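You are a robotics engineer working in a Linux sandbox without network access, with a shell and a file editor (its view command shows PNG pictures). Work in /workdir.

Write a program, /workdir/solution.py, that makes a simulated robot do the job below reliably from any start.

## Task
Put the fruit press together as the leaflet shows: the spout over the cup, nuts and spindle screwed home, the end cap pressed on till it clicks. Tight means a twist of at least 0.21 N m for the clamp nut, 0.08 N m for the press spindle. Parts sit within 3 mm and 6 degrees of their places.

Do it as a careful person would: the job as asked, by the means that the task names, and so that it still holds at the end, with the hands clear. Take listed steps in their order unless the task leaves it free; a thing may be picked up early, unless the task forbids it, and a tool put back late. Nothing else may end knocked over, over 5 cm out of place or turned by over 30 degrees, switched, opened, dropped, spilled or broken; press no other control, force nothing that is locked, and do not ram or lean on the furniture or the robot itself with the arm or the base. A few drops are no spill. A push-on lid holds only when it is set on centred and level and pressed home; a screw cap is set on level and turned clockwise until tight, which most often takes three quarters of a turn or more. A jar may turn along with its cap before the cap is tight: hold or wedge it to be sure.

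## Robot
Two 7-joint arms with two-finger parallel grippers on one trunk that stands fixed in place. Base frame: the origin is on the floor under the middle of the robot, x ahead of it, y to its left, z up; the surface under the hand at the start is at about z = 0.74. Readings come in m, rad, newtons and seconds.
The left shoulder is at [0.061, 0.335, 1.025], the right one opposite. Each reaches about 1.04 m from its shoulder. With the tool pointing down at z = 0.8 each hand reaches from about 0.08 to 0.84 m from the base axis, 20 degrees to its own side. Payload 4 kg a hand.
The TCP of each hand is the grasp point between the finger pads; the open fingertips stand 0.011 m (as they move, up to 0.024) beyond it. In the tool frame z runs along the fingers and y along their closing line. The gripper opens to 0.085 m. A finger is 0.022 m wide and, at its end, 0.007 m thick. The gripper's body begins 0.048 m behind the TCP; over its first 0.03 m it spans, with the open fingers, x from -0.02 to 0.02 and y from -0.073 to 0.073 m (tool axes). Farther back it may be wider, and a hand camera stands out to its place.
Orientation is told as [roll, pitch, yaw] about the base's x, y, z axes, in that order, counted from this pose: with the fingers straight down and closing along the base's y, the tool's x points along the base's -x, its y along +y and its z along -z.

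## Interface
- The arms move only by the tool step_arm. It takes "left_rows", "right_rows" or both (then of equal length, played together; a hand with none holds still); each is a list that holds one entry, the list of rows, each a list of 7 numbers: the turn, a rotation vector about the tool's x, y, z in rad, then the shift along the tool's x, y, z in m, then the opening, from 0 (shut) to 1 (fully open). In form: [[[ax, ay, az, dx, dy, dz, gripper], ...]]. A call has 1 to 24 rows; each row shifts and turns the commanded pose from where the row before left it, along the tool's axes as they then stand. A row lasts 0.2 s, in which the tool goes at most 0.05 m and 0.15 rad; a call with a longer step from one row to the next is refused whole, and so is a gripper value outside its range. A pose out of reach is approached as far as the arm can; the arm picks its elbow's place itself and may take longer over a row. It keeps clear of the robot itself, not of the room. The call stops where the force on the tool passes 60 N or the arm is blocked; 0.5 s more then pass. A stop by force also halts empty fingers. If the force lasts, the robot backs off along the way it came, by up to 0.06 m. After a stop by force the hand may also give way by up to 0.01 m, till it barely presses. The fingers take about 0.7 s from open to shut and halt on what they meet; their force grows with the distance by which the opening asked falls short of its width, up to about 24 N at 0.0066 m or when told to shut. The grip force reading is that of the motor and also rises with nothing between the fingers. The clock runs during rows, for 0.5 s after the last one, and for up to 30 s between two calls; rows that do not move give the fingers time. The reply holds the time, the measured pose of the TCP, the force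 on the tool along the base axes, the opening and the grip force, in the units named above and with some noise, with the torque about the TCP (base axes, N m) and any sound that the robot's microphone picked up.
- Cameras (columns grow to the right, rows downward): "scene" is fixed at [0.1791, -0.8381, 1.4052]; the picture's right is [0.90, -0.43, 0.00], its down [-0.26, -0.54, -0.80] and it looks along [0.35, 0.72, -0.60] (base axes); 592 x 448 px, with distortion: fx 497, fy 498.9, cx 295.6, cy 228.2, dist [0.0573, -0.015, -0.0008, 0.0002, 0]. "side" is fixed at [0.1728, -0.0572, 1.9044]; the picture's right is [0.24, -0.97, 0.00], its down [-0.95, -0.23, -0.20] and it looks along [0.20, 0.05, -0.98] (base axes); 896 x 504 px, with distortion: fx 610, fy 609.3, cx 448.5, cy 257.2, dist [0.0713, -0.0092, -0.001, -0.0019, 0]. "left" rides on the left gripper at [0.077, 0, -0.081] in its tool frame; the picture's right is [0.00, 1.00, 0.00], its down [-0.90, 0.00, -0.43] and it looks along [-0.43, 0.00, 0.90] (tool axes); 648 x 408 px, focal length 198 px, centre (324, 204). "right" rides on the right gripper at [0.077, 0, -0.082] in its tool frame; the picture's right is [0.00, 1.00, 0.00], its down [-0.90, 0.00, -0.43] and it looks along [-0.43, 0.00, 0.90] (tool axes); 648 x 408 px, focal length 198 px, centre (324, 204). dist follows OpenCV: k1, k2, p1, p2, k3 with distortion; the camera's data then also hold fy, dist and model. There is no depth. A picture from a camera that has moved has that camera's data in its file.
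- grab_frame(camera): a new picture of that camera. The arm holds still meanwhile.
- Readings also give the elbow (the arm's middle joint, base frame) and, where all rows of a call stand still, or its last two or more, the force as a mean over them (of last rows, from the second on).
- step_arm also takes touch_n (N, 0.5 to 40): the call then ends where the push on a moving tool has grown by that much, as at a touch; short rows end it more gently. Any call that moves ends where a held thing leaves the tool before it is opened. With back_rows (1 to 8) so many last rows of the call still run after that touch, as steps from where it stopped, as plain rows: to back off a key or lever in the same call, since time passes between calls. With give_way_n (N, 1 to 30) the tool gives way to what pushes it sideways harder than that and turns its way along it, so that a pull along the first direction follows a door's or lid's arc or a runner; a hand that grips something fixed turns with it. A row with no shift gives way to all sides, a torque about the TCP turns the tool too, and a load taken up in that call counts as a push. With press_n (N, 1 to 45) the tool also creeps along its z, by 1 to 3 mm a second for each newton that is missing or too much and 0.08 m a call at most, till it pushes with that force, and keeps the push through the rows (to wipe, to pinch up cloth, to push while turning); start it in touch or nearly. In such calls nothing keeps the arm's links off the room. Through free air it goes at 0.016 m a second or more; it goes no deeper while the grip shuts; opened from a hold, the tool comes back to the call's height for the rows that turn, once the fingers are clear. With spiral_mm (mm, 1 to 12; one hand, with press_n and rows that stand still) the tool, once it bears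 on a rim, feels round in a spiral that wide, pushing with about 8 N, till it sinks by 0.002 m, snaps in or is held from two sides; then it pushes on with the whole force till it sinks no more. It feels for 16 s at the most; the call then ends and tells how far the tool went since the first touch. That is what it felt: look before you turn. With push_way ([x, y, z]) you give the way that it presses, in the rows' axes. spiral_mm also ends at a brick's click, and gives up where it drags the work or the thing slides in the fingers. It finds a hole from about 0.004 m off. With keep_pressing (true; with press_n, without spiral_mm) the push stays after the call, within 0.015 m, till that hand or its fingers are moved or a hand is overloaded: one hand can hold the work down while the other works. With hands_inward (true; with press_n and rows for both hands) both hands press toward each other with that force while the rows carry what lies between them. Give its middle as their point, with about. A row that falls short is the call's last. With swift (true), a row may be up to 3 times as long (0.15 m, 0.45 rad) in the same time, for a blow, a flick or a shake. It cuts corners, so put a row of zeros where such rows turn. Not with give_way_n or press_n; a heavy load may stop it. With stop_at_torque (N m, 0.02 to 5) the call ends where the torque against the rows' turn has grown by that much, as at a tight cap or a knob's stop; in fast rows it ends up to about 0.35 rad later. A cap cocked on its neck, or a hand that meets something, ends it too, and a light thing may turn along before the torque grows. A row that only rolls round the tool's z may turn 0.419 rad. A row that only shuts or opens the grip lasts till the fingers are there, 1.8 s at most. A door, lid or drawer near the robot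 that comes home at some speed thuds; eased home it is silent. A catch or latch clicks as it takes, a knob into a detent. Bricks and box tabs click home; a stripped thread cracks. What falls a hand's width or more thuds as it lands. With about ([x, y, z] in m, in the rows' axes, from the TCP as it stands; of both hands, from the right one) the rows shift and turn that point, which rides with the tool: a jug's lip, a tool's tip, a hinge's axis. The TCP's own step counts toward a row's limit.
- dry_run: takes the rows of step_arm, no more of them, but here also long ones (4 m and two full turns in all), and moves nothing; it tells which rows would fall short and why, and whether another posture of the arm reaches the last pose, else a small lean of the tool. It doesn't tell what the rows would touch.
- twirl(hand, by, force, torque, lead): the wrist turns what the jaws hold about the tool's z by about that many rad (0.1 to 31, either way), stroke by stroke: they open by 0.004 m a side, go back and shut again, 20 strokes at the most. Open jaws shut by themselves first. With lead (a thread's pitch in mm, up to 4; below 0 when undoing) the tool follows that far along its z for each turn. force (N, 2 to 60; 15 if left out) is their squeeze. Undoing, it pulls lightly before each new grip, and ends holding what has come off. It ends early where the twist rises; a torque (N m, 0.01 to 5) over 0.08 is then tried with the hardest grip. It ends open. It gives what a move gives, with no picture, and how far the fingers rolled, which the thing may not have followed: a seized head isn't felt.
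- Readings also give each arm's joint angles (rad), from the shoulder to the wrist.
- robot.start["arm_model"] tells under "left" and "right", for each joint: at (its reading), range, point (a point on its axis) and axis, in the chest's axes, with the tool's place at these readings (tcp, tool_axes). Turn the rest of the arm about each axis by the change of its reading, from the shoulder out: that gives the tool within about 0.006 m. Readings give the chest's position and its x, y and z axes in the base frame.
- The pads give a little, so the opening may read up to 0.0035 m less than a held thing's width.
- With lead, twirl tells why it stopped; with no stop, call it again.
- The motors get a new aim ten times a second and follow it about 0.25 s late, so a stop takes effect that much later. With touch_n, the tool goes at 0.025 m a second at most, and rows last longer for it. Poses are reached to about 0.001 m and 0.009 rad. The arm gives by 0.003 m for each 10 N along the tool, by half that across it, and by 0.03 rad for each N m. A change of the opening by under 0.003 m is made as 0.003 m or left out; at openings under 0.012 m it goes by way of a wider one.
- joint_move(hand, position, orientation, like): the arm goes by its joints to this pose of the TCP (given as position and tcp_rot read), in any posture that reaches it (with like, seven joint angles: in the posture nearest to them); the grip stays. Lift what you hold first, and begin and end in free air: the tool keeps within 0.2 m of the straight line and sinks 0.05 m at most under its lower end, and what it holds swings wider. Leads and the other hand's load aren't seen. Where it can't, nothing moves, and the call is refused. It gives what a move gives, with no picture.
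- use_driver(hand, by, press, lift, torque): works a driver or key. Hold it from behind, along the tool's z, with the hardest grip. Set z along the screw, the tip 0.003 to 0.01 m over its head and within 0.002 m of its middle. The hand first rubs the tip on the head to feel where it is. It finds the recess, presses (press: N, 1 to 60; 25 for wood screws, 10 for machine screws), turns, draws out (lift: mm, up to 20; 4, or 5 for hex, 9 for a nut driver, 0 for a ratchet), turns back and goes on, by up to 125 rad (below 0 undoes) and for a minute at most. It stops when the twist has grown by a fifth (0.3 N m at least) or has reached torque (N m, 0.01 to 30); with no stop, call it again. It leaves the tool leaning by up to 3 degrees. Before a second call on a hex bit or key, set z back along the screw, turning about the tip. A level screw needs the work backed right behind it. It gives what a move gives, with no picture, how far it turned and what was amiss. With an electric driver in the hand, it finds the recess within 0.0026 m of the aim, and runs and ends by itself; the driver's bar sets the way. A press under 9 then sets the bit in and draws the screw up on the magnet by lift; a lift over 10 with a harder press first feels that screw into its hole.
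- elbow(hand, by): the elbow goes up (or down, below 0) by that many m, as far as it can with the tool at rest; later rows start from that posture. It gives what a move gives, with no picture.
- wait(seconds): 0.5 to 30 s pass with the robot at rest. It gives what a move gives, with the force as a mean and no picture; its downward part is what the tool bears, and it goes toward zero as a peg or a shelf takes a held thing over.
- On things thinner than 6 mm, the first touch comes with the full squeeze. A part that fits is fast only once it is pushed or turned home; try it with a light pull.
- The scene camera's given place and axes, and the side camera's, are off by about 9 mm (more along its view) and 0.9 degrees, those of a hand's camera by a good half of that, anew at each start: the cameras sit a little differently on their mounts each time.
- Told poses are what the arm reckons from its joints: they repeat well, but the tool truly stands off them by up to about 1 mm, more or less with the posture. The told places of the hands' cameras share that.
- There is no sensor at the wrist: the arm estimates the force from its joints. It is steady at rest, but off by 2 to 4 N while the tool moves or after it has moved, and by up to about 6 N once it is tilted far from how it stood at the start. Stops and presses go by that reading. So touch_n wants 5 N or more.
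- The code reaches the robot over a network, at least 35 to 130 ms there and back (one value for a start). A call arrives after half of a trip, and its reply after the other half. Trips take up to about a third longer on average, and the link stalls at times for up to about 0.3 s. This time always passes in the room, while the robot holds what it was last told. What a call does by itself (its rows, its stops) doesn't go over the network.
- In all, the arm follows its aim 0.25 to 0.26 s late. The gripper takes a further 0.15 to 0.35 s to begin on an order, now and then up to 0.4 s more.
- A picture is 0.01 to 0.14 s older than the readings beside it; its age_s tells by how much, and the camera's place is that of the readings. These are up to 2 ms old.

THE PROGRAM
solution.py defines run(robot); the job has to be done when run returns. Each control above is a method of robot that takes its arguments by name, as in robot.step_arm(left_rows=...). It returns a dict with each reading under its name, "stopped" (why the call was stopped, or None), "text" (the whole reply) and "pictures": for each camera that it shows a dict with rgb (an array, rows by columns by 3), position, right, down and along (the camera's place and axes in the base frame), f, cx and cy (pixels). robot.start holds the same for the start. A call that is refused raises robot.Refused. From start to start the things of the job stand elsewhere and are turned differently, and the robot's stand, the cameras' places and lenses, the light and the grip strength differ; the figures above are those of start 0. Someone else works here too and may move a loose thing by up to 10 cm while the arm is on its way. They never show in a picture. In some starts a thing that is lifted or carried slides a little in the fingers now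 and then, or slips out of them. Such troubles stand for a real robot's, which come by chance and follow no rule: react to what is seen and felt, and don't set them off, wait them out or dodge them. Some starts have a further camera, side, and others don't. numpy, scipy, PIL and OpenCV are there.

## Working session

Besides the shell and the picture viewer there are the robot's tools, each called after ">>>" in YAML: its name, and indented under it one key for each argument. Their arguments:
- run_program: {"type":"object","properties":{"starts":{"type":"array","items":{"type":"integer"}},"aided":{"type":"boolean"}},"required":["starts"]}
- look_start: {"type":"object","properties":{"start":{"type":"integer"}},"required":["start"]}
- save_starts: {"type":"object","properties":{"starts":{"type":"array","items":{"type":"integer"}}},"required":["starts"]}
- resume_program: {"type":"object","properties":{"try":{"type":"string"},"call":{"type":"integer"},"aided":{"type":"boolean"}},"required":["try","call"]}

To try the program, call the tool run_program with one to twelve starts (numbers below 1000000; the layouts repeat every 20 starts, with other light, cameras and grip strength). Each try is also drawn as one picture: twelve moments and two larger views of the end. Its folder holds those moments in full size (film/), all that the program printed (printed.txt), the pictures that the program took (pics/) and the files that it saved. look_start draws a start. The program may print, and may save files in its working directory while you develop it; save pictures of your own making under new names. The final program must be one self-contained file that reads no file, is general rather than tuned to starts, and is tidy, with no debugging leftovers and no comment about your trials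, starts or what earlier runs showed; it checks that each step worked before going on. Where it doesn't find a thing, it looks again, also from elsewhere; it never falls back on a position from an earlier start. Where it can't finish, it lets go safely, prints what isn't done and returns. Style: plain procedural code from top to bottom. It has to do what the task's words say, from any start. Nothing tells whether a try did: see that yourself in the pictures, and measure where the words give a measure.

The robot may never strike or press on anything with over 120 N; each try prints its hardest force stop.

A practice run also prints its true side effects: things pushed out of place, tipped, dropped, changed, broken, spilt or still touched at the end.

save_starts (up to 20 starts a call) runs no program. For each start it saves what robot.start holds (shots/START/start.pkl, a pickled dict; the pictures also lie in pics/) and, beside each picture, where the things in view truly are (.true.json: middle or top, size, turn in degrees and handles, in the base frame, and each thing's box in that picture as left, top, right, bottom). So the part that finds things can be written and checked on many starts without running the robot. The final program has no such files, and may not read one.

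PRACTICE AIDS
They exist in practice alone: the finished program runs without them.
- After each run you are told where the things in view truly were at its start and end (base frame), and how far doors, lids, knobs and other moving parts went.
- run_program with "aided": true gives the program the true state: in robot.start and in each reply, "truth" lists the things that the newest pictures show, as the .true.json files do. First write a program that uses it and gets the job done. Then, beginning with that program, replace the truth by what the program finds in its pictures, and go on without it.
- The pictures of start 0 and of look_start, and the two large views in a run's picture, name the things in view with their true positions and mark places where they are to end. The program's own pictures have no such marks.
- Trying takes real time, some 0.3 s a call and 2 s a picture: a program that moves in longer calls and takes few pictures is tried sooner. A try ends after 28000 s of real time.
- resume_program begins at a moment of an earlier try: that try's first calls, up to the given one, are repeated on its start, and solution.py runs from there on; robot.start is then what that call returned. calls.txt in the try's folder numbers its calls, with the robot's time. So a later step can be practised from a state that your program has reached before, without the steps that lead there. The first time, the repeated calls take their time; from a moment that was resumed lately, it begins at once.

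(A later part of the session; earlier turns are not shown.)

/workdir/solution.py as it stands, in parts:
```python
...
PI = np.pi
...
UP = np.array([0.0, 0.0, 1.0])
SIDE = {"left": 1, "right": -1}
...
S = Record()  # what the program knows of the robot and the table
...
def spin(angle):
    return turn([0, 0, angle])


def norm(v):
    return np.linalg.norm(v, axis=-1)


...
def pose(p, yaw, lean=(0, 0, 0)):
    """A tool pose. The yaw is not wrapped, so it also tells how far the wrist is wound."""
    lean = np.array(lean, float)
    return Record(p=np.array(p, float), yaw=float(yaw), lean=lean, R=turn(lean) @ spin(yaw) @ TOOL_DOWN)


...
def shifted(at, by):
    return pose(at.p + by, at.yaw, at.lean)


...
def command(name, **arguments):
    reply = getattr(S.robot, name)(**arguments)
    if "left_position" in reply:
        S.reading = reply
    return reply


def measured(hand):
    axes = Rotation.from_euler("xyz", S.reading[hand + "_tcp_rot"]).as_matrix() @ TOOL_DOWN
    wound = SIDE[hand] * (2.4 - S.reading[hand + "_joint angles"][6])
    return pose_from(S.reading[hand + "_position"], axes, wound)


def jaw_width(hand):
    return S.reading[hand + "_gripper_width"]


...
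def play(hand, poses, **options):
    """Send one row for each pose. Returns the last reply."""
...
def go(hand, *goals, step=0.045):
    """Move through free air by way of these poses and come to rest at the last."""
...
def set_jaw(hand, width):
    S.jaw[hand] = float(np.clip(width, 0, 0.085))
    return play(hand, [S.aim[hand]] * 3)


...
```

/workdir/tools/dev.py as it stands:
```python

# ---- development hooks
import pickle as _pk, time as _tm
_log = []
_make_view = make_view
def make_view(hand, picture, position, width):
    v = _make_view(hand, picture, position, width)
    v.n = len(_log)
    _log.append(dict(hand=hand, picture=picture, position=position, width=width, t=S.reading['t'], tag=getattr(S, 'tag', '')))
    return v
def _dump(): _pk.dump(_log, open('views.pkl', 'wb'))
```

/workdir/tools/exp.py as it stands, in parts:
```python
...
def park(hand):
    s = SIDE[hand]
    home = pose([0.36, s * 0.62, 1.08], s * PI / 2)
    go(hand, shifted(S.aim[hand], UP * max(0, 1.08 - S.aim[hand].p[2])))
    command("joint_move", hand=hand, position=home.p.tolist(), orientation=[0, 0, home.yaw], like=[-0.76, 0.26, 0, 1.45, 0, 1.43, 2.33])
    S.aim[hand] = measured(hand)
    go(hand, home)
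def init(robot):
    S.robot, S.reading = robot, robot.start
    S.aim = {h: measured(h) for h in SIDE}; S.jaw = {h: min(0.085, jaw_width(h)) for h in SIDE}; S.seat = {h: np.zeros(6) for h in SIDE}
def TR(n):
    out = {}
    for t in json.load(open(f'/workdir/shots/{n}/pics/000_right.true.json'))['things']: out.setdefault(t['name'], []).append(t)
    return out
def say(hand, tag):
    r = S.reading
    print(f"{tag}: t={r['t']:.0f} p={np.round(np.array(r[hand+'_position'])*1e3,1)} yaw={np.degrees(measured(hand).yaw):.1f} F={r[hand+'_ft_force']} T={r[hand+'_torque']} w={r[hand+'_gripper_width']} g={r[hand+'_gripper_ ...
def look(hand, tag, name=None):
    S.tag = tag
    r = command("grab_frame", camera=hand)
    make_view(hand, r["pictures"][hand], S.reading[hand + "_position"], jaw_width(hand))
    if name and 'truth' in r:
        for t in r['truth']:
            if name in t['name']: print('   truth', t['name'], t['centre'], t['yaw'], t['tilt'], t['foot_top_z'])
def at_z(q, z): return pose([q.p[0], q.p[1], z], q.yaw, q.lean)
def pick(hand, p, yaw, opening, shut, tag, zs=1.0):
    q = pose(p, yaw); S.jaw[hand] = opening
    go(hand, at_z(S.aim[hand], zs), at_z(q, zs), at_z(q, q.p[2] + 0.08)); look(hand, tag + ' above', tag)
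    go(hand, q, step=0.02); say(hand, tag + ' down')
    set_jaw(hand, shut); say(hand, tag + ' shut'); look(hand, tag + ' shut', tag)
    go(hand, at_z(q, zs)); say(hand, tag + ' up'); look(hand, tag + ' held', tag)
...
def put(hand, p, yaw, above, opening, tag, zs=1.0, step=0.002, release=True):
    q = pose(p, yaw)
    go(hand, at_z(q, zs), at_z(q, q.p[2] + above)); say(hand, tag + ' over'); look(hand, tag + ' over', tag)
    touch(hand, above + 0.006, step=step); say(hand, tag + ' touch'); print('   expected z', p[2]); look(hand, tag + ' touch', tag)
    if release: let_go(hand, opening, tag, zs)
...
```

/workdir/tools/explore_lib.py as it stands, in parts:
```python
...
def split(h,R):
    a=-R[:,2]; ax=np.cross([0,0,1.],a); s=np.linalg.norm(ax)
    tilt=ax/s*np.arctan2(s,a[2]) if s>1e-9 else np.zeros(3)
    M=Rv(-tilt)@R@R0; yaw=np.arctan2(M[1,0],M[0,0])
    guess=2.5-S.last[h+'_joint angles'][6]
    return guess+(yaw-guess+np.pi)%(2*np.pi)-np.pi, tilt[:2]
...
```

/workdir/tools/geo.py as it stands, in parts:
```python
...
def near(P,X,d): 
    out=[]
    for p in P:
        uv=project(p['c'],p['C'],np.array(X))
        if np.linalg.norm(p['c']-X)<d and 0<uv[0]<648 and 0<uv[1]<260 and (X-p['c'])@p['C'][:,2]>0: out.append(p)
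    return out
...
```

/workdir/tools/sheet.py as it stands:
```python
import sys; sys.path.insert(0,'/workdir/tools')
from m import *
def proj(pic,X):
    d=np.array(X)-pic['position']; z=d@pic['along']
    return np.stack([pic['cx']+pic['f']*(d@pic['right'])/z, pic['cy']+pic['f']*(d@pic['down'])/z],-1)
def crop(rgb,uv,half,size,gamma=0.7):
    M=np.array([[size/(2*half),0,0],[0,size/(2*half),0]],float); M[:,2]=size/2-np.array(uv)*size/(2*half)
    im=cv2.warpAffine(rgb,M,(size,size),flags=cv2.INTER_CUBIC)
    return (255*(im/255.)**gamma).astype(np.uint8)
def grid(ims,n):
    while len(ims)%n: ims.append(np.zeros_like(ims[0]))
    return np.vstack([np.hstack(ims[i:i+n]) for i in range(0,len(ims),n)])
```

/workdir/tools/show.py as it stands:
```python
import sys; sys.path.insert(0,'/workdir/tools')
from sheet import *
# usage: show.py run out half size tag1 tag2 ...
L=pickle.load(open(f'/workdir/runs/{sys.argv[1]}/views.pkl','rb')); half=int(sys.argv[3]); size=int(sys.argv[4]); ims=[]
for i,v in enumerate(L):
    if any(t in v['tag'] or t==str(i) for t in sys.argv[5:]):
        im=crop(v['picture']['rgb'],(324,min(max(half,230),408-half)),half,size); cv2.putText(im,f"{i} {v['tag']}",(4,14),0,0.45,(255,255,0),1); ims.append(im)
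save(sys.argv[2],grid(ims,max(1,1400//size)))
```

View /workdir/v/a.png

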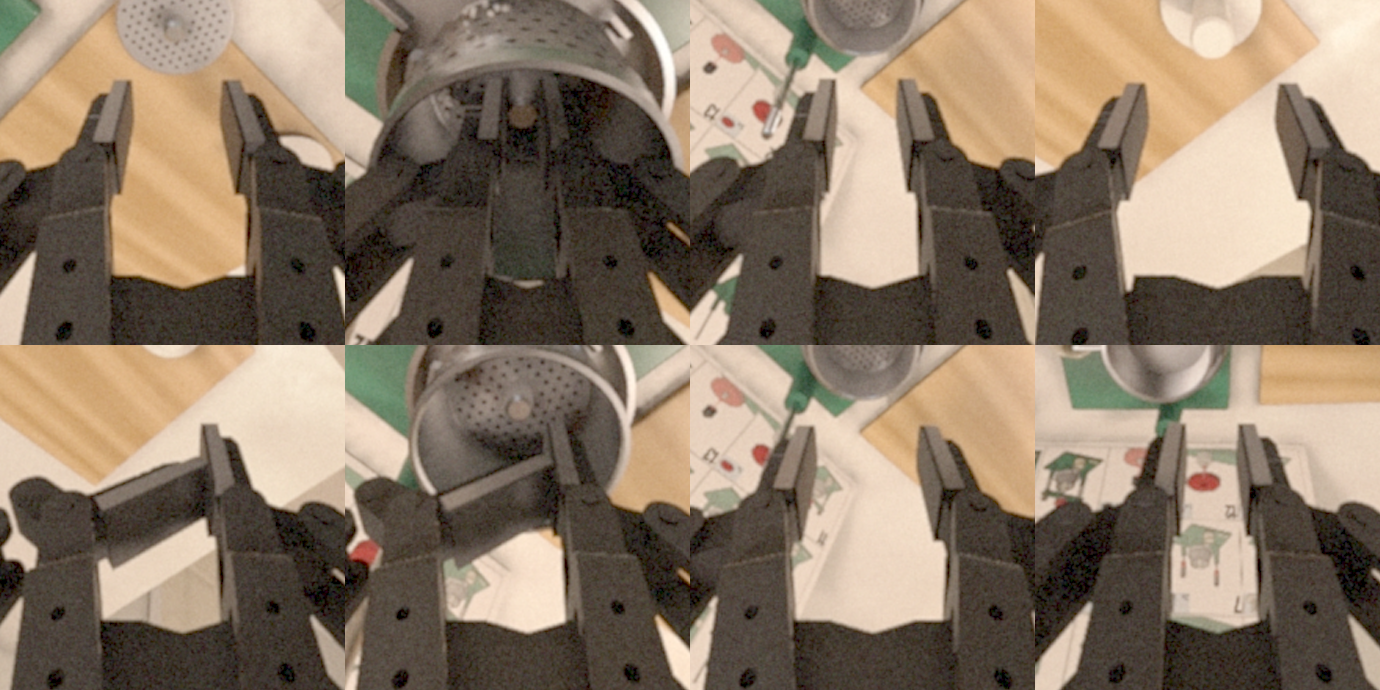

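```bash
cd /workdir; cat > /tmp/e2.py <<'EOF'
def run(robot):
    print(robot.start.keys())
    S.robot = robot; S.reading = robot.wait(seconds=0.5); robot.start = S.reading
    init(robot); h = 'left'; S.jaw[h] = 0.05; S.jaw['right'] = 0.066
    say(h, 'start'); print(S.reading['left_joint angles'], S.reading['left_elbow'])
    for i in range(4):
        play(h, [shifted(S.aim[h], -UP * 0.02)]); say(h, 'row'); print(S.reading['left_joint angles'], S.reading['left_elbow']); look(h, 'row')
    _dump()
EOF
cat src/*.py tools/dev.py tools/exp.py /tmp/e2.py > solution.py
```

```text
(no output)
```

>>> resume_program:
  try: "008_start1"
  call: 73
  aided: true

```text
start 1: the program ran to its end; ended at 123 s after 9 calls; force stops 0; side effects: none; picture: runs/009_start1/film.png
truly, at the start (base frame, m): press base middle [0.483, -0.027, 0.837], turned -2.0 degrees; juice cup middle [0.485, -0.442, 0.768], turned -14.0 degrees; juice tray middle [0.596, 0.308, 0.764], turned 73.0 degrees; press basket middle [0.557, 0.153, 0.777], turned -160.0 degrees; strainer disc middle [0.326, 0.136, 0.76], turned 92.0 degrees; plunger middle [0.351, 0.291, 0.785], turned 52.0 degrees; yoke bar middle [0.579, -0.393, 0.758], turned 88.0 degrees; hand wheel middle [0.46, -0.558, 0.746], turned -143.0 degrees; spacer sleeve middle [0.478, -0.242, 0.78], turned 178.0 degrees; thick washer middle [0.316, -0.433, 0.749], turned 29.0 degrees; spacer sleeve middle [0.501, -0.302, 0.78], turned -156.0 degrees; thick washer middle [0.454, -0.301, 0.754], turned 110.0 degrees; press spindle middle [0.501, -0.352, 0.787], turned 92.0 degrees; end cap middle [0.402, -0.33, 0.759], turned -163.0 degrees; clamp nut middle [0.576, -0.214, 0.759], turned -68.0 degrees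; clamp nut middle [0.28, -0.359, 0.749], turned -97.0 degrees
truly, at the end (base frame, m): press base middle [0.483, -0.027, 0.837], turned -2.0 degrees; juice cup middle [0.481, -0.089, 0.773], turned -16.0 degrees; juice tray middle [0.484, -0.01, 0.802], turned -2.0 degrees; press basket middle [0.485, 0.003, 0.827], turned -162.0 degrees; strainer disc middle [0.484, 0.002, 0.81], turned 92.0 degrees; plunger middle [0.409, 0.235, 0.785], turned 45.0 degrees; yoke bar middle [0.579, -0.393, 0.758], turned 88.0 degrees; hand wheel middle [0.46, -0.558, 0.746], turned -143.0 degrees; spacer sleeve middle [0.478, -0.242, 0.78], turned 178.0 degrees; thick washer middle [0.316, -0.433, 0.749], turned 29.0 degrees; spacer sleeve middle [0.501, -0.302, 0.78], turned -156.0 degrees; thick washer middle [0.454, -0.301, 0.754], turned 110.0 degrees; press spindle middle [0.501, -0.352, 0.787], turned 92.0 degrees; end cap middle [0.402, -0.33, 0.759], turned -163.0 degrees; clamp nut middle [0.576, -0.214, 0.759], turned -68.0 degrees; clamp nut middle [0.28, -0.359, 0.749], turned -97.0 degrees
dict_keys(['stopped', 'text', 't', 'left_position', 'left_tcp_rot', 'left_ft_force', 'left_torque', 'left_gripper_width', 'left_gripper_force', 'left_joint angles', 'left_elbow', 'right_position', 'right_tcp_rot', 'right_ft_force', 'right_torque', 'right_gripper_width', 'right_gripper_force', 'right_joint angles', 'right_elbow', "left joints allow a turn about the tool's z of", 'chest position', 'chest axes', 'truth', 'pictures', 'arm_model'])
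start: t=119 p=[351.1 290.2 902.3] yaw=46.1 F=[-0.4, -1.4, 0.8] T=[0.13, -0.05, 0.1] w=0.0504 g=0.2 stop= {}
[-0.216, 0.208, -0.407, 2.183, 0.122, 0.77, 2.066] [0.1411, 0.3541, 1.4371]
row: t=120 p=[351.5 290.7 882.5] yaw=46.0 F=[-0.4, -1.3, 1.2] T=[0.02, 0.03, -0.03] w=0.0504 g=0.0 stop= {}
[-0.208, 0.251, -0.398, 2.22, 0.148, 0.689, 2.046] [0.1589, 0.3571, 1.4331]
row: t=121 p=[351.3 290.6 862.5] yaw=46.0 F=[-0.6, -1.6, 2.7] T=[0.05, 0.05, 0.06] w=0.0504 g=0.1 stop= {}
[-0.185, 0.3, -0.379, 2.251, 0.187, 0.613, 2.005] [0.1791, 0.3581, 1.427]
row: t=122 p=[351.2 290.3 842.6] yaw=46.0 F=[-1.0, -1.4, 0.6] T=[0.08, -0.13, 0.01] w=0.0504 g=0.0 stop= {}
[-0.157, 0.353, -0.354, 2.279, 0.229, 0.538, 1.963] [0.2, 0.358, 1.42]
row: t=123 p=[351.2 290.4 822.7] yaw=46.0 F=[-0.3, -1.0, 1.5] T=[0.14, -0.03, -0.02] w=0.0504 g=0.1 stop= {}
[-0.122, 0.407, -0.319, 2.302, 0.274, 0.463, 1.922] [0.2219, 0.3561, 1.4121]
```

```bash
cd /workdir; python3 tools/show.py 009_start1 a.png 170 340 row; cat runs/009_start1/calls.txt | tail -10
```

```text
73 118.2 s step_arm
74 119.3 s wait
75 120.1 s step_arm
76 120.2 s grab_frame
77 121.2 s step_arm
78 121.3 s grab_frame
79 122.1 s step_arm
80 122.2 s grab_frame
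81 123.0 s step_arm
82 123.1 s grab_frame
```

View /workdir/v/a.png

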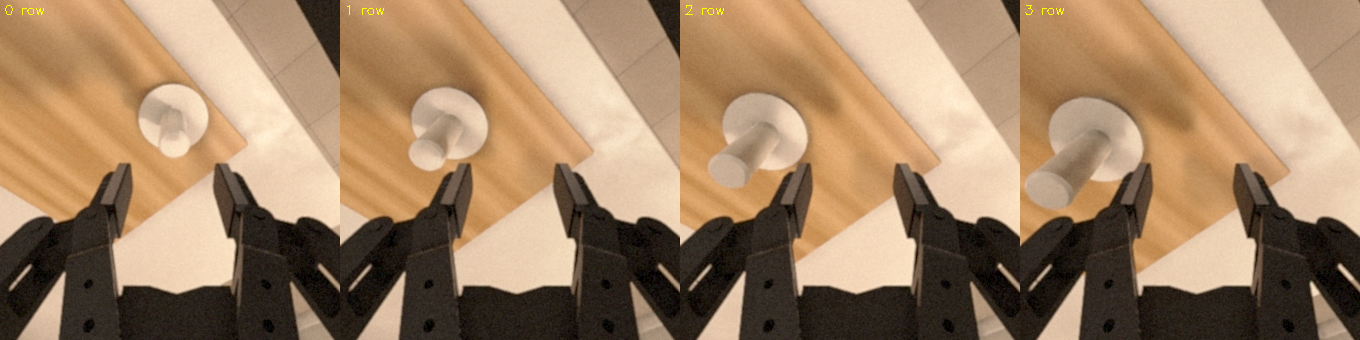

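```bash
cd /workdir; cat > /tmp/e3.py <<'EOF'
def run(robot):
    init(robot); T = TR(1); S.jaw = {'left': 0.05, 'right': 0.066}
    b = T['press base'][0]; by = np.radians(b['yaw']); B = spin(by); O = np.array(b['centre']) * [1, 1, 0] + B @ [0, 0.03, 0]
    W = lambda x, y, z: O + B @ [x, y, z]
    xy = lambda t, z: np.array([*t['centre'][:2], z])
    try:
        h = 'left'
        pick(h, [0.409, 0.235, 0.826], 0.8, 0.05, 0, 'plunger', zs=1.03)
        put(h, W(0, 0, 0.826 - 0.75 + 0.804), 0.8, 0.06, 0.04, 'plunger', step=0.003, zs=1.03)
        park(h); h = 'right'
        for i, x in ((0, 0.082), (1, -0.082)):
            pick(h, xy(T['spacer sleeve'][i], 0.815), -PI / 2 - 0.5, 0.045, 0, 'sleeve', zs=1.03)
            put(h, W(x, 0, 0.835 + 0.065), -PI / 2, 0.105, 0.036, 'sleeve', zs=1.03, step=0.004)
        t = T['yoke bar'][0]; ty = np.radians(t['yaw']) - PI
        pick(h, xy(t, 0.773), ty, 0.06, 0, 'yoke', zs=1.0)
        put(h, W(0, 0, 0.895 + 0.023), by, 0.045, 0.05, 'yoke', zs=1.0)
    except Trouble as e: print(e, S.reading['text'][-400:])
    _dump()
EOF
cat src/*.py tools/dev.py tools/exp.py /tmp/e3.py > solution.py
```

```text
(no output)
```

>>> resume_program:
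  try: "009_start1"
  call: 81
  aided: true

```text
start 1: the program ran to its end; ended at 213 s after 61 calls; force stops 0; side effects: none; picture: runs/010_start1/film.png
truly, at the start (base frame, m): press base middle [0.483, -0.027, 0.837], turned -2.0 degrees; juice cup middle [0.485, -0.442, 0.768], turned -14.0 degrees; juice tray middle [0.596, 0.308, 0.764], turned 73.0 degrees; press basket middle [0.557, 0.153, 0.777], turned -160.0 degrees; strainer disc middle [0.326, 0.136, 0.76], turned 92.0 degrees; plunger middle [0.351, 0.291, 0.785], turned 52.0 degrees; yoke bar middle [0.579, -0.393, 0.758], turned 88.0 degrees; hand wheel middle [0.46, -0.558, 0.746], turned -143.0 degrees; spacer sleeve middle [0.478, -0.242, 0.78], turned 178.0 degrees; thick washer middle [0.316, -0.433, 0.749], turned 29.0 degrees; spacer sleeve middle [0.501, -0.302, 0.78], turned -156.0 degrees; thick washer middle [0.454, -0.301, 0.754], turned 110.0 degrees; press spindle middle [0.501, -0.352, 0.787], turned 92.0 degrees; end cap middle [0.402, -0.33, 0.759], turned -163.0 degrees; clamp nut middle [0.576, -0.214, 0.759], turned -68.0 degrees; clamp nut middle [0.28, -0.359, 0.749], turned -97.0 degrees
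truly, at the end (base frame, m): press base middle [0.483, -0.027, 0.837], turned -2.0 degrees; juice cup middle [0.481, -0.089, 0.773], turned -16.0 degrees; juice tray middle [0.484, -0.01, 0.802], turned -2.0 degrees; press basket middle [0.485, 0.003, 0.827], turned -162.0 degrees; strainer disc middle [0.484, 0.002, 0.81], turned 92.0 degrees; plunger middle [0.484, 0.003, 0.839], turned 45.0 degrees; yoke bar middle [0.484, 0.004, 0.903], turned 178.0 degrees; hand wheel middle [0.46, -0.558, 0.746], turned -143.0 degrees; spacer sleeve middle [0.566, 0.0, 0.865], turned -157.0 degrees; thick washer middle [0.316, -0.433, 0.749], turned 29.0 degrees; spacer sleeve middle [0.403, 0.006, 0.865], turned -127.0 degrees; thick washer middle [0.454, -0.301, 0.754], turned 110.0 degrees; press spindle middle [0.501, -0.352, 0.787], turned 92.0 degrees; end cap middle [0.402, -0.33, 0.759], turned -163.0 degrees; clamp nut middle [0.576, -0.214, 0.759], turned -68.0 degrees; clamp nut middle [0.28, -0.359, 0.749], turned -97.0 degrees
301.7  814.4] yaw=-118.5 F=[-1.1, -0.6, -1.4] T=[0.19, -0.18, 0.06] w=0.0216 g=41.4 stop= {}
   truth spacer sleeve [0.566, 0.0, 0.865] -157.0 0 [0.835, 0.895]
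   truth spacer sleeve [0.501, -0.302, 0.78] -156.0 0 [0.75, 0.81]
sleeve up: t=180 p=[ 500.8 -302.4 1029.9] yaw=-118.5 F=[-0.1, 0.0, -1.1] T=[-0.14, -0.19, -0.04] w=0.0216 g=42.3 stop= {}
   truth spacer sleeve [0.566, 0.0, 0.865] -157.0 0 [0.835, 0.895]
   truth spacer sleeve [0.501, -0.302, 0.995] -156.0 0 [0.965, 1.025]
sleeve over: t=183 p=[ 401.7    5.7 1005.1] yaw=-89.9 F=[1.1, 1.5, -1.5] T=[-0.13, 0.15, -0.03] w=0.0216 g=42.3 stop= {}
   truth spacer sleeve [0.566, 0.0, 0.865] -157.0 0 [0.835, 0.895]
   truth spacer sleeve [0.402, 0.006, 0.971] -127.0 0 [0.94, 1.001]
sleeve touch: t=190 p=[402.6   5.5 899.3] yaw=-90.0 F=[0.3, -0.8, 0.9] T=[0.02, 0.2, 0.12] w=0.0216 g=41.6 stop=stopped in row 4 (right hand): the force on the tool changed by as muc {}
   expected z 0.8999999999999999
   truth spacer sleeve [0.566, 0.0, 0.865] -157.0 0 [0.835, 0.895]
   truth spacer sleeve [0.403, 0.006, 0.865] -127.0 0 [0.835, 0.895]
sleeve open: t=192 p=[402.6   5.5 899.3] yaw=-90.0 F=[0.5, -0.5, 0.6] T=[0.03, 0.2, 0.13] w=0.0364 g=0.1 stop= {}
   truth spacer sleeve [0.566, 0.0, 0.865] -157.0 0 [0.835, 0.895]
   truth spacer sleeve [0.403, 0.006, 0.865] -127.0 0 [0.835, 0.895]
   truth yoke bar [0.579, -0.393, 0.758] 88.0 0 [0.75, 0.766]
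yoke down: t=199 p=[ 578.4 -393.   772.3] yaw=-92.0 F=[0.7, 0.6, -0.8] T=[0.02, 0.1, 0.09] w=0.0604 g=0.0 stop= {}
yoke shut: t=201 p=[ 578.6 -393.1  773.2] yaw=-91.9 F=[0.8, -0.1, 1.2] T=[0.12, 0.02, 0.17] w=0.034 g=41.8 stop= {}
   truth yoke bar [0.579, -0.393, 0.758] 88.0 0 [0.75, 0.766]
yoke up: t=203 p=[ 578.6 -393.2  999.3] yaw=-92.0 F=[-0.4, 0.3, -4.9] T=[0.09, -0.04, -0.08] w=0.034 g=41.5 stop= {}
   truth yoke bar [0.578, -0.393, 0.984] 88.0 0 [0.976, 0.992]
yoke over: t=206 p=[482.7   2.3 963.1] yaw=-2.0 F=[-0.2, -0.2, -4.0] T=[0.0, 0.03, 0.08] w=0.034 g=42.1 stop= {}
   truth yoke bar [0.482, 0.002, 0.948] 178.0 0 [0.939, 0.956]
yoke touch: t=210 p=[483.9   3.  942.1] yaw=-1.9 F=[1.8, 0.9, -4.5] T=[0.05, 0.12, 0.11] w=0.034 g=42.1 stop=stopped in row 13 (right hand): the force on the tool changed by as mu {}
   expected z 0.918
   truth yoke bar [0.484, 0.003, 0.927] 178.0 0 [0.918, 0.935]
yoke open: t=211 p=[483.2   2.3 942.2] yaw=-2.0 F=[1.1, 0.7, -1.9] T=[-0.02, 0.16, -0.1] w=0.0496 g=0.0 stop= {}
   truth yoke bar [0.484, 0.004, 0.903] 178.0 0 [0.895, 0.911]
```

```bash
cd /workdir; grep -E "plunger (touch|open|shut)|sleeve (touch|over)|truth plunger" runs/010_start1/printed.txt | cut -c1-150
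cat > /tmp/e4.py <<'EOF'
def run(robot):
    init(robot); T = TR(1); S.jaw = {'left': 0.04, 'right': 0.05}
    b = T['press base'][0]; by = np.radians(b['yaw']); B = spin(by); O = np.array(b['centre']) * [1, 1, 0] + B @ [0, 0.03, 0]
    W = lambda x, y, z: O + B @ [x, y, z]
    xy = lambda t, z: np.array([*t['centre'][:2], z])
    try:
        h = 'right'
        pick(h, xy(T['thick washer'][1], 0.7755), -PI / 2, 0.045, 0, 'washer')
        put(h, [0.566, 0, 0.911 + 0.0255], -PI / 2, 0.03, 0.036, 'washer')
        # leaning washer, taken as it is
        t = T['thick washer'][0]
        q = pose(xy(t, 0.80), -PI / 2); go(h, at_z(q, 1.0), at_z(q, 0.83)); look(h, 'lean washer')
        for i, x in ((0, 0.082),):
            t = T['clamp nut'][i]
            pick(h, xy(t, t['foot_top_z'][0] + 0.0285), -PI / 2, 0.05, 0, 'nut')
            put(h, [0.566, 0, 0.919 + 0.0285], -PI / 2, 0.022, 0.04, 'nut', release=False, step=0.0015)
            for k in range(3):
                r = command('twirl', hand=h, by=6.3, force=15, torque=0.35, lead=3); say(h, 'twirl'); print(r['text'][-700:]); S.aim[h] = measured(h); S.jaw[h] = jaw_width(h); look(h, 'twirl', 'nut')
    except Trouble as e: print(e, S.reading['text'][-400:])
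    _dump()
EOF
cat src/*.py tools/dev.py tools/exp.py /tmp/e4.py > solution.py; tail -1 runs/010_start1/calls.txt
```

```text
   truth plunger [0.409, 0.235, 0.785] 45.0 0 [0.75, 0.82]
plunger shut: t=129 p=[408.5 235.4 825.9] yaw=45.6 F=[-0.8, -0.8, 1.3] T=[0.03, -0.2, -0.06] w=0.026 g=41.7 stop= {}
   truth plunger [0.409, 0.235, 0.785] 45.0 0 [0.75, 0.82]
   truth plunger [0.409, 0.235, 0.989] 45.0 0 [0.954, 1.024]
   truth plunger [0.484, 0.003, 0.899] 45.0 0 [0.864, 0.934]
plunger touch: t=139 p=[483.3   2.9 879.8] yaw=45.6 F=[-0.5, -1.3, 2.0] T=[0.13, 0.05, 0.08] w=0.026 g=41.3 stop=stopped in row 23 (left hand): the fo
   truth plunger [0.484, 0.003, 0.839] 45.0 0 [0.804, 0.874]
plunger open: t=141 p=[483.3   2.9 879.8] yaw=45.6 F=[-0.5, -1.1, 1.9] T=[0.12, 0.04, 0.09] w=0.0408 g=0.1 stop= {}
   truth plunger [0.484, 0.003, 0.839] 45.0 0 [0.804, 0.874]
sleeve over: t=160 p=[5.6570e+02 1.0000e-01 1.0053e+03] yaw=-90.0 F=[1.6, 0.6, -0.2] T=[0.03, 0.28, -0.01] w=0.0204 g=41.6 stop= {}
sleeve touch: t=168 p=[5.660e+02 1.000e-01 9.001e+02] yaw=-90.1 F=[-1.2, 0.7, -0.1] T=[-0.04, -0.05, 0.16] w=0.0204 g=42.1 stop=stopped in row 4 (righ
sleeve over: t=183 p=[ 401.7    5.7 1005.1] yaw=-89.9 F=[1.1, 1.5, -1.5] T=[-0.13, 0.15, -0.03] w=0.0216 g=42.3 stop= {}
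sleeve touch: t=190 p=[402.6   5.5 899.3] yaw=-90.0 F=[0.3, -0.8, 0.9] T=[0.02, 0.2, 0.12] w=0.0216 g=41.6 stop=stopped in row 4 (right hand): the for
142 212.7 s grab_frame
```

>>> resume_program:
  try: "010_start1"
  call: 141
  aided: true

```text
start 1: the program ran to its end; ended at 217 s after 3 calls; force stops 0; side effects: fp sleeve1 is still touched; picture: runs/011_start1/film.png
truly, at the start (base frame, m): press base middle [0.483, -0.027, 0.837], turned -2.0 degrees; juice cup middle [0.485, -0.442, 0.768], turned -14.0 degrees; juice tray middle [0.596, 0.308, 0.764], turned 73.0 degrees; press basket middle [0.557, 0.153, 0.777], turned -160.0 degrees; strainer disc middle [0.326, 0.136, 0.76], turned 92.0 degrees; plunger middle [0.351, 0.291, 0.785], turned 52.0 degrees; yoke bar middle [0.579, -0.393, 0.758], turned 88.0 degrees; hand wheel middle [0.46, -0.558, 0.746], turned -143.0 degrees; spacer sleeve middle [0.478, -0.242, 0.78], turned 178.0 degrees; thick washer middle [0.316, -0.433, 0.749], turned 29.0 degrees; spacer sleeve middle [0.501, -0.302, 0.78], turned -156.0 degrees; thick washer middle [0.454, -0.301, 0.754], turned 110.0 degrees; press spindle middle [0.501, -0.352, 0.787], turned 92.0 degrees; end cap middle [0.402, -0.33, 0.759], turned -163.0 degrees; clamp nut middle [0.576, -0.214, 0.759], turned -68.0 degrees; clamp nut middle [0.28, -0.359, 0.749], turned -97.0 degrees
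truly, at the end (base frame, m): press base middle [0.483, -0.027, 0.837], turned -2.0 degrees; juice cup middle [0.481, -0.089, 0.773], turned -16.0 degrees; juice tray middle [0.484, -0.01, 0.802], turned -2.0 degrees; press basket middle [0.485, 0.003, 0.827], turned -162.0 degrees; strainer disc middle [0.484, 0.002, 0.81], turned 92.0 degrees; plunger middle [0.391, 0.255, 0.785], turned 45.0 degrees; yoke bar middle [0.579, -0.393, 0.758], turned 88.0 degrees; hand wheel middle [0.46, -0.558, 0.746], turned -143.0 degrees; spacer sleeve middle [0.435, -0.264, 0.76], turned -42.0 degrees; thick washer middle [0.316, -0.433, 0.749], turned 29.0 degrees; spacer sleeve middle [0.505, -0.301, 0.78], turned -156.0 degrees; thick washer middle [0.454, -0.301, 0.754], turned 109.0 degrees; press spindle middle [0.501, -0.352, 0.787], turned 92.0 degrees; end cap middle [0.402, -0.33, 0.759], turned -163.0 degrees; clamp nut middle [0.576, -0.214, 0.759], turned -68.0 degrees; clamp nut middle [0.28, -0.359, 0.749], turned -97.0 degrees
   truth thick washer [0.316, -0.433, 0.749] 29.0 33 [0.737, 0.761]
   truth thick washer [0.454, -0.301, 0.754] 109.0 0 [0.75, 0.758]
the right arm fell short of its goal: None e: [-7.5, -0.5, 32.5]
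right_torque: [0.03, -1.07, 0.04]
right_gripper_width: 0.0452
right_gripper_force: 1.9
right_joint angles: [-0.087, 0.602, -0.223, 2.047, 0.295, 0.469, 1.22]
right_elbow: [0.296, -0.3558, 1.372]
right joints allow a turn about the tool's z of: [5.76, -2.618]
chest position: [-0.0007, 0.0004, 1.0249]
chest axes: [[1.0, 0.0, 0.0007], [0.0, 1.0, -0.0003], [-0.0007, 0.0003, 1.0]]
```

```bash
cd /workdir; cat >> tools/exp.py <<'EOF'
np.set_printoptions(suppress=True)
def where(hand, name, near):
    r = command("grab_frame", camera=hand)
    c = [t for t in r['truth'] if name in t['name']]
    return min(c, key=lambda t: norm(np.array(t['centre'][:2]) - near[:2]))
def apick(hand, name, p, yaw, opening, shut, zs=1.03):
    p = np.array(p, float); S.jaw[hand] = opening
    go(hand, at_z(S.aim[hand], zs), pose([*p[:2], zs], yaw))
    for k in range(4):
        q = pose(p, yaw); go(hand, at_z(S.aim[hand], p[2] + 0.08), at_z(q, p[2] + 0.08)); look(hand, name + ' above')
        go(hand, at_z(q, p[2] + 0.04), step=0.02); look(hand, name + ' near')
        t = where(hand, name, p)
        if norm(np.array(t['centre'][:2]) - p[:2]) < 0.002: break
        print('moved', t); p[:2] = t['centre'][:2]
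    go(hand, q, step=0.01); look(hand, name + ' down')
    set_jaw(hand, shut); say(hand, name + ' shut')
    go(hand, at_z(q, zs)); look(hand, name + ' held', name)
def twirl(h, name, **a):
    r = command('twirl', hand=h, **a); say(h, f'twirl {a}'); print('     ', [l for l in r['text'].split('\n') if not l.startswith(('left_', 'right_', 'chest', 't:'))], r[h + '_joint angles'][6]); S.aim[h] = measured(h); S.jaw[h] = jaw_width(h); look(h, 'twirl', name)
    return r
EOF
cat > /tmp/e4.py <<'EOF'
def run(robot):
    init(robot); T = TR(1)
    by = np.radians(-2); O = np.array([0.484, 0.003, 0]); B = spin(by)
    W = lambda x, y, z: O + B @ [x, y, z]
    xy = lambda t, z: np.array([*t['centre'][:2], z])
    try:
        for h in SIDE: park(h)
        h = 'right'
        for i, x in ((0, 0.082), (1, -0.082)):
            apick(h, 'sleeve', xy(T['spacer sleeve'][i], 0.815), -PI / 2 - 0.5, 0.045, 0)
            put(h, W(x, 0, 0.835 + 0.065), -PI / 2, 0.105, 0.036, 'sleeve', zs=1.03, step=0.004)
        t = T['yoke bar'][0]; ty = np.radians(t['yaw']) - PI
        apick(h, 'yoke', xy(t, 0.773), ty, 0.06, 0, zs=1.0)
        put(h, W(0.001, 0, 0.895 + 0.023), by, 0.045, 0.05, 'yoke', zs=1.0)
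        apick(h, 'washer', xy(T['thick washer'][1], 0.7755), -PI / 2, 0.045, 0)
        put(h, W(0.082, 0, 0.911 + 0.0255), -PI / 2, 0.03, 0.036, 'washer')
        t = T['clamp nut'][0]
        apick(h, 'nut', xy(t, t['foot_top_z'][0] + 0.0285), -PI / 2, 0.05, 0)
        put(h, W(0.082, 0, 0.919 + 0.0285), -PI / 2, 0.022, 0.04, 'nut', release=False, step=0.0015)
        for k in range(4):
            twirl(h, 'nut', by=4, force=15, torque=0.35, lead=3)
        go(h, at_z(S.aim[h], 1.03))
        apick(h, 'spindle', xy(T['press spindle'][0], 0.751 + 0.058), -PI / 2, 0.05, 0)
        put(h, W(0, 0, 0.899 + 0.058), -PI / 2, 0.02, 0.04, 'spindle', release=False, step=0.0015, zs=1.03)
        for k in range(5):
            twirl(h, 'spindle', by=8, force=15, torque=0.15, lead=4)
    except Trouble as e: print(e, S.reading['text'][-400:])
    _dump()
EOF
cat src/*.py tools/dev.py tools/exp.py /tmp/e4.py > solution.py
```

```text
(no output)
```

>>> run_program:
  starts: [1]
  aided: true

```text
start 1: the program ran to its end; ended at 391 s after 135 calls; force stops 0; side effects: none; picture: runs/012_start1/film.png
truly, at the start (base frame, m): press base middle [0.483, -0.027, 0.837], turned -2.0 degrees; juice cup middle [0.485, -0.442, 0.768], turned -14.0 degrees; juice tray middle [0.596, 0.308, 0.764], turned 73.0 degrees; press basket middle [0.557, 0.153, 0.777], turned -160.0 degrees; strainer disc middle [0.326, 0.136, 0.76], turned 92.0 degrees; plunger middle [0.351, 0.291, 0.785], turned 52.0 degrees; yoke bar middle [0.579, -0.393, 0.758], turned 88.0 degrees; hand wheel middle [0.46, -0.558, 0.746], turned -143.0 degrees; spacer sleeve middle [0.478, -0.242, 0.78], turned 178.0 degrees; thick washer middle [0.316, -0.433, 0.749], turned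 29.0 degrees; spacer sleeve middle [0.501, -0.302, 0.78], turned -156.0 degrees; thick washer middle [0.454, -0.301, 0.754], turned 110.0 degrees; press spindle middle [0.501, -0.352, 0.787], turned 92.0 degrees; end cap middle [0.402, -0.33, 0.759], turned -163.0 degrees; clamp nut middle [0.576, -0.214, 0.759], turned -68.0 degrees; clamp nut middle [0.28, -0.359, 0.749], turned -97.0 degrees
truly, at the end (base frame, m): press base middle [0.483, -0.027, 0.837], turned -2.0 degrees; juice cup middle [0.485, -0.442, 0.768], turned -14.0 degrees; juice tray middle [0.596, 0.308, 0.764], turned 73.0 degrees; press basket middle [0.557, 0.153, 0.777], turned -160.0 degrees; strainer disc middle [0.326, 0.136, 0.76], turned 92.0 degrees; plunger middle [0.351, 0.291, 0.785], turned 52.0 degrees; yoke bar middle [0.484, 0.003, 0.903], turned 178.0 degrees; hand wheel middle [0.46, -0.558, 0.746], turned -143.0 degrees; spacer sleeve middle [0.566, 0.001, 0.865], turned -155.0 degrees; thick washer middle [0.315, -0.433, 0.75], turned 29.0 degrees; spacer sleeve middle [0.402, 0.006, 0.865], turned -128.0 degrees; thick washer middle [0.566, 0.001, 0.915], turned 113.0 degrees; press spindle middle [0.484, 0.003, 0.912], turned 95.0 degrees; end cap middle [0.401, -0.33, 0.759], turned -163.0 degrees; clamp nut middle [0.566, 0.0, 0.933], turned 90.0 degrees; clamp nut middle [0.28, -0.359, 0.749], turned -97.0 degrees
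, 0.933] 90.0 0 [0.923, 0.942]
   truth clamp nut [0.28, -0.359, 0.749] -97.0 0 [0.74, 0.759]
spindle shut: t=239 p=[ 501.1 -351.6  809.9] yaw=-90.1 F=[1.1, 0.1, 0.9] T=[0.09, 0.05, -0.06] w=0.028 g=41.6 stop= {}
   truth press spindle [0.5, -0.352, 1.007] 93.0 0 [0.97, 1.043]
spindle over: t=244 p=[483.4   3.3 976.7] yaw=-89.7 F=[-0.5, 0.5, -2.9] T=[0.04, 0.03, -0.07] w=0.028 g=41.6 stop= {}
   truth press spindle [0.484, 0.003, 0.954] 93.0 0 [0.917, 0.99]
spindle touch: t=248 p=[483.6   3.4 951.2] yaw=-89.7 F=[-0.2, -0.5, -1.7] T=[0.07, 0.04, 0.09] w=0.028 g=42.2 stop= {}
   expected z 0.9570000000000001
   truth press spindle [0.484, 0.003, 0.928] 93.0 0 [0.892, 0.965]
twirl {'by': 8, 'force': 15, 'torque': 0.15, 'lead': 4}: t=284 p=[483.4   3.4 946.6] yaw=-188.8 F=[-0.5, -0.3, 0.6] T=[0.18, -0.04, -0.1] w=0.042 g=0.0 stop= {'fingers rolled': 7.994, 'strokes': 4}
      ['fingers rolled: 7.994', 'strokes: 4'] -0.799
   truth press spindle [0.484, 0.003, 0.923] -6.0 0 [0.887, 0.959]
twirl {'by': 8, 'force': 15, 'torque': 0.15, 'lead': 4}: t=318 p=[484.9   2.6 941.8] yaw=-287.5 F=[0.3, -0.9, 0.0] T=[0.18, 0.01, 0.04] w=0.042 g=0.1 stop= {'fingers rolled': 7.994, 'strokes': 4}
      ['fingers rolled: 7.994', 'strokes: 4'] -2.313
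   truth press spindle [0.484, 0.003, 0.918] -104.0 0 [0.882, 0.954]
twirl {'by': 8, 'force': 15, 'torque': 0.15, 'lead': 4}: t=364 p=[484.    3.1 936.9] yaw=-206.5 F=[0.3, -0.4, -2.1] T=[0.08, 0.02, -0.04] w=0.042 g=0.1 stop= {'fingers rolled': 7.994, 'strokes': 4}
      ['fingers rolled: 7.994', 'strokes: 4'] -1.073
   truth press spindle [0.484, 0.003, 0.913] 157.0 0 [0.877, 0.949]
twirl {'by': 8, 'force': 15, 'torque': 0.15, 'lead': 4}: t=379 p=[484.4   3.3 936.7] yaw=-212.1 F=[1.6, 0.3, -0.8] T=[0.15, 0.37, 0.07] w=0.0416 g=0.1 stop=the twist at the wrist rose to the torque asked for {'fingers rolled': 0.733, 'strokes': 2}
      ['fingers rolled: 0.733', 'strokes: 2', 'stopped: the twist at the wrist rose to the torque asked for'] -1.164
   truth press spindle [0.484, 0.003, 0.912] 94.0 0 [0.876, 0.949]
twirl {'by': 8, 'force': 15, 'torque': 0.15, 'lead': 4}: t=391 p=[484.4   3.5 936.8] yaw=-217.4 F=[0.8, 1.8, -1.1] T=[-0.17, 0.06, -0.1] w=0.042 g=0.1 stop=the twist at the wrist rose to the torque asked for {'fingers rolled': 0.035, 'strokes': 2}
      ['fingers rolled: 0.035', 'strokes: 2', 'stopped: the twist at the wrist rose to the torque asked for'] -1.243
   truth press spindle [0.484, 0.003, 0.912] 95.0 0 [0.876, 0.949]
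```

```bash
cd /workdir; grep -vE "sleeve|\[0.28, |\[0.316" runs/012_start1/printed.txt | head -44 | cut -c1-210;  python3 tools/show.py 012_start1 a.png 120 280 "washer down" "washer held" "washer over" "washer placed" "nut down" "nut held" "nut over" "nut touch" "yoke over" "yoke held" "yoke placed" "spindle" ; tail -3 runs/012_start1/calls.txt
```

```text
   expected z 0.8999999999999999
   expected z 0.8999999999999999
yoke shut: t=84 p=[ 579.9 -392.5  773.4] yaw=-91.9 F=[0.1, -0.2, 0.7] T=[0.26, -0.05, -0.03] w=0.034 g=41.7 stop= {}
   truth yoke bar [0.58, -0.392, 0.984] 88.0 0 [0.976, 0.992]
yoke over: t=90 p=[484.6   3.9 962.8] yaw=-1.7 F=[0.7, -0.4, -3.5] T=[0.17, 0.13, -0.06] w=0.034 g=41.6 stop= {}
   truth yoke bar [0.485, 0.003, 0.947] 178.0 0 [0.939, 0.955]
yoke touch: t=95 p=[484.9   3.3 918.5] yaw=-1.8 F=[-0.8, -0.1, -2.5] T=[0.24, -0.14, 0.24] w=0.034 g=42.0 stop=stopped in row 24 (right hand): the force on the tool changed by as mu {}
   expected z 0.918
   truth yoke bar [0.485, 0.003, 0.903] 178.0 0 [0.895, 0.911]
yoke open: t=97 p=[484.9   3.4 918.5] yaw=-1.8 F=[-0.2, 0.0, -0.7] T=[0.14, -0.12, 0.24] w=0.0496 g=0.1 stop= {}
   truth yoke bar [0.485, 0.003, 0.903] 178.0 0 [0.895, 0.911]
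washer shut: t=110 p=[ 453.4 -300.6  776.1] yaw=-89.7 F=[0.7, -0.6, 0.8] T=[0.13, 0.27, 0.28] w=0.0224 g=42.2 stop= {}
   truth thick washer [0.455, -0.301, 1.008] 112.0 0 [1.004, 1.012]
washer over: t=116 p=[566.2   0.3 967. ] yaw=-89.8 F=[0.3, 0.4, -1.5] T=[0.01, 0.05, -0.04] w=0.022 g=41.6 stop= {}
   truth thick washer [0.566, 0.0, 0.943] 112.0 0 [0.939, 0.947]
washer touch: t=120 p=[566.5   0.3 938.6] yaw=-89.8 F=[0.1, 1.4, -0.7] T=[-0.02, 0.1, 0.06] w=0.022 g=41.4 stop=stopped in row 19 (right hand): the force on the tool changed by as mu {}
   expected z 0.9365
   truth thick washer [0.566, 0.0, 0.915] 112.0 0 [0.911, 0.919]
washer open: t=122 p=[566.5   0.  938.5] yaw=-89.8 F=[-0.1, 0.2, -1.4] T=[-0.04, 0.07, 0.05] w=0.036 g=0.0 stop= {}
   truth thick washer [0.566, 0.0, 0.915] 112.0 0 [0.911, 0.919]
nut shut: t=134 p=[ 577.1 -214.4  778.9] yaw=-90.0 F=[0.2, 0.9, 1.2] T=[-0.01, 0.19, 0.09] w=0.0316 g=42.2 stop= {}
   truth clamp nut [0.576, -0.213, 1.011] -68.0 0 [1.002, 1.021]
nut over: t=138 p=[566.9   0.  969.6] yaw=-90.0 F=[1.1, -0.1, -0.4] T=[0.16, 0.12, 0.03] w=0.0316 g=42.2 stop= {}
   truth clamp nut [0.567, 0.001, 0.95] -68.0 0 [0.941, 0.96]
nut touch: t=141 p=[565.8   0.3 955.9] yaw=-90.0 F=[-0.3, 1.2, 0.3] T=[-0.07, 0.0, 0.1] w=0.0312 g=41.7 stop=stopped in row 13 (right hand): the force on the tool changed by as mu {}
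   expected z 0.9475
   truth clamp nut [0.566, 0.0, 0.936] -71.0 0 [0.926, 0.945]
twirl {'by': 4, 'force': 15, 'torque': 0.35, 'lead': 3}: t=152 p=[566.5   0.8 954.8] yaw=-319.4 F=[0.0, 0.1, -1.3] T=[0.01, -0.07, -0.1] w=0.0472 g=0.1 stop= {'fingers rolled': 3.997, 'strokes': 2}
      ['fingers rolled: 3.997', 'strokes: 2'] -2.8
   truth clamp nut [0.566, 0.0, 0.935] 58.0 0 [0.926, 0.945]
twirl {'by': 4, 'force': 15, 'torque': 0.35, 'lead': 3}: t=182 p=[566.4   0.9 954.1] yaw=-188.3 F=[1.2, -0.3, -0.4] T=[0.17, 0.28, 0.06] w=0.0468 g=0.0 stop= {'fingers rolled': 3.997, 'strokes': 3}
      ['fingers rolled: 3.997', 'strokes: 3'] -0.719
   truth clamp nut [0.566, 0.0, 0.934] -172.0 0 [0.925, 0.944]
twirl {'by': 4, 'force': 15, 'torque': 0.35, 'lead': 3}: t=203 p=[566.2   1.  953.6] yaw=-236.3 F=[0.5, 1.0, -0.2] T=[-0.01, 0.03, 0.02] w=0.0468 g=0.1 stop= {'fingers rolled': 3.997, 'strokes': 3}
      ['fingers rolled: 3.997', 'strokes: 3'] -1.478
   truth clamp nut [0.566, 0.0, 0.934] -41.0 0 [0.924, 0.943]
twirl {'by': 4, 'force': 15, 'torque': 0.35, 'lead': 3}: t=224 p=[566.6  -0.2 952.3] yaw=-284.5 F=[0.3, 0.1, 0.2] T=[0.09, 0.07, 0.15] w=0.046 g=0.0 stop= {'fingers rolled': 3.997, 'strokes': 2}
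      ['fingers rolled: 3.997', 'strokes: 2'] -2.239
   truth clamp nut [0.566, 0.0, 0.933] 90.0 0 [0.923, 0.942]
spindle shut: t=239 p=[ 501.1 -351.6  809.9] yaw=-90.1 F=[1.1, 0.1, 0.9] T=[0.09, 0.05, -0.06] w=0.028 g=41.6 stop= {}
   truth press spindle [0.5, -0.352, 1.007] 93.0 0 [0.97, 1.043]
spindle over: t=244 p=[483.4   3.3 976.7] yaw=-89.7 F=[-0.5, 0.5, -2.9] T=[0.04, 0.03, -0.07] w=0.028 g=41.6 stop= {}
   truth press spindle [0.484, 0.003, 0.954] 93.0 0 [0.917, 0.99]
spindle touch: t=248 p=[483.6   3.4 951.2] yaw=-89.7 F=[-0.2, -0.5, -1.7] T=[0.07, 0.04, 0.09] w=0.028 g=42.2 stop= {}
133 379.2 s grab_frame
134 391.1 s twirl
135 391.2 s grab_frame
```

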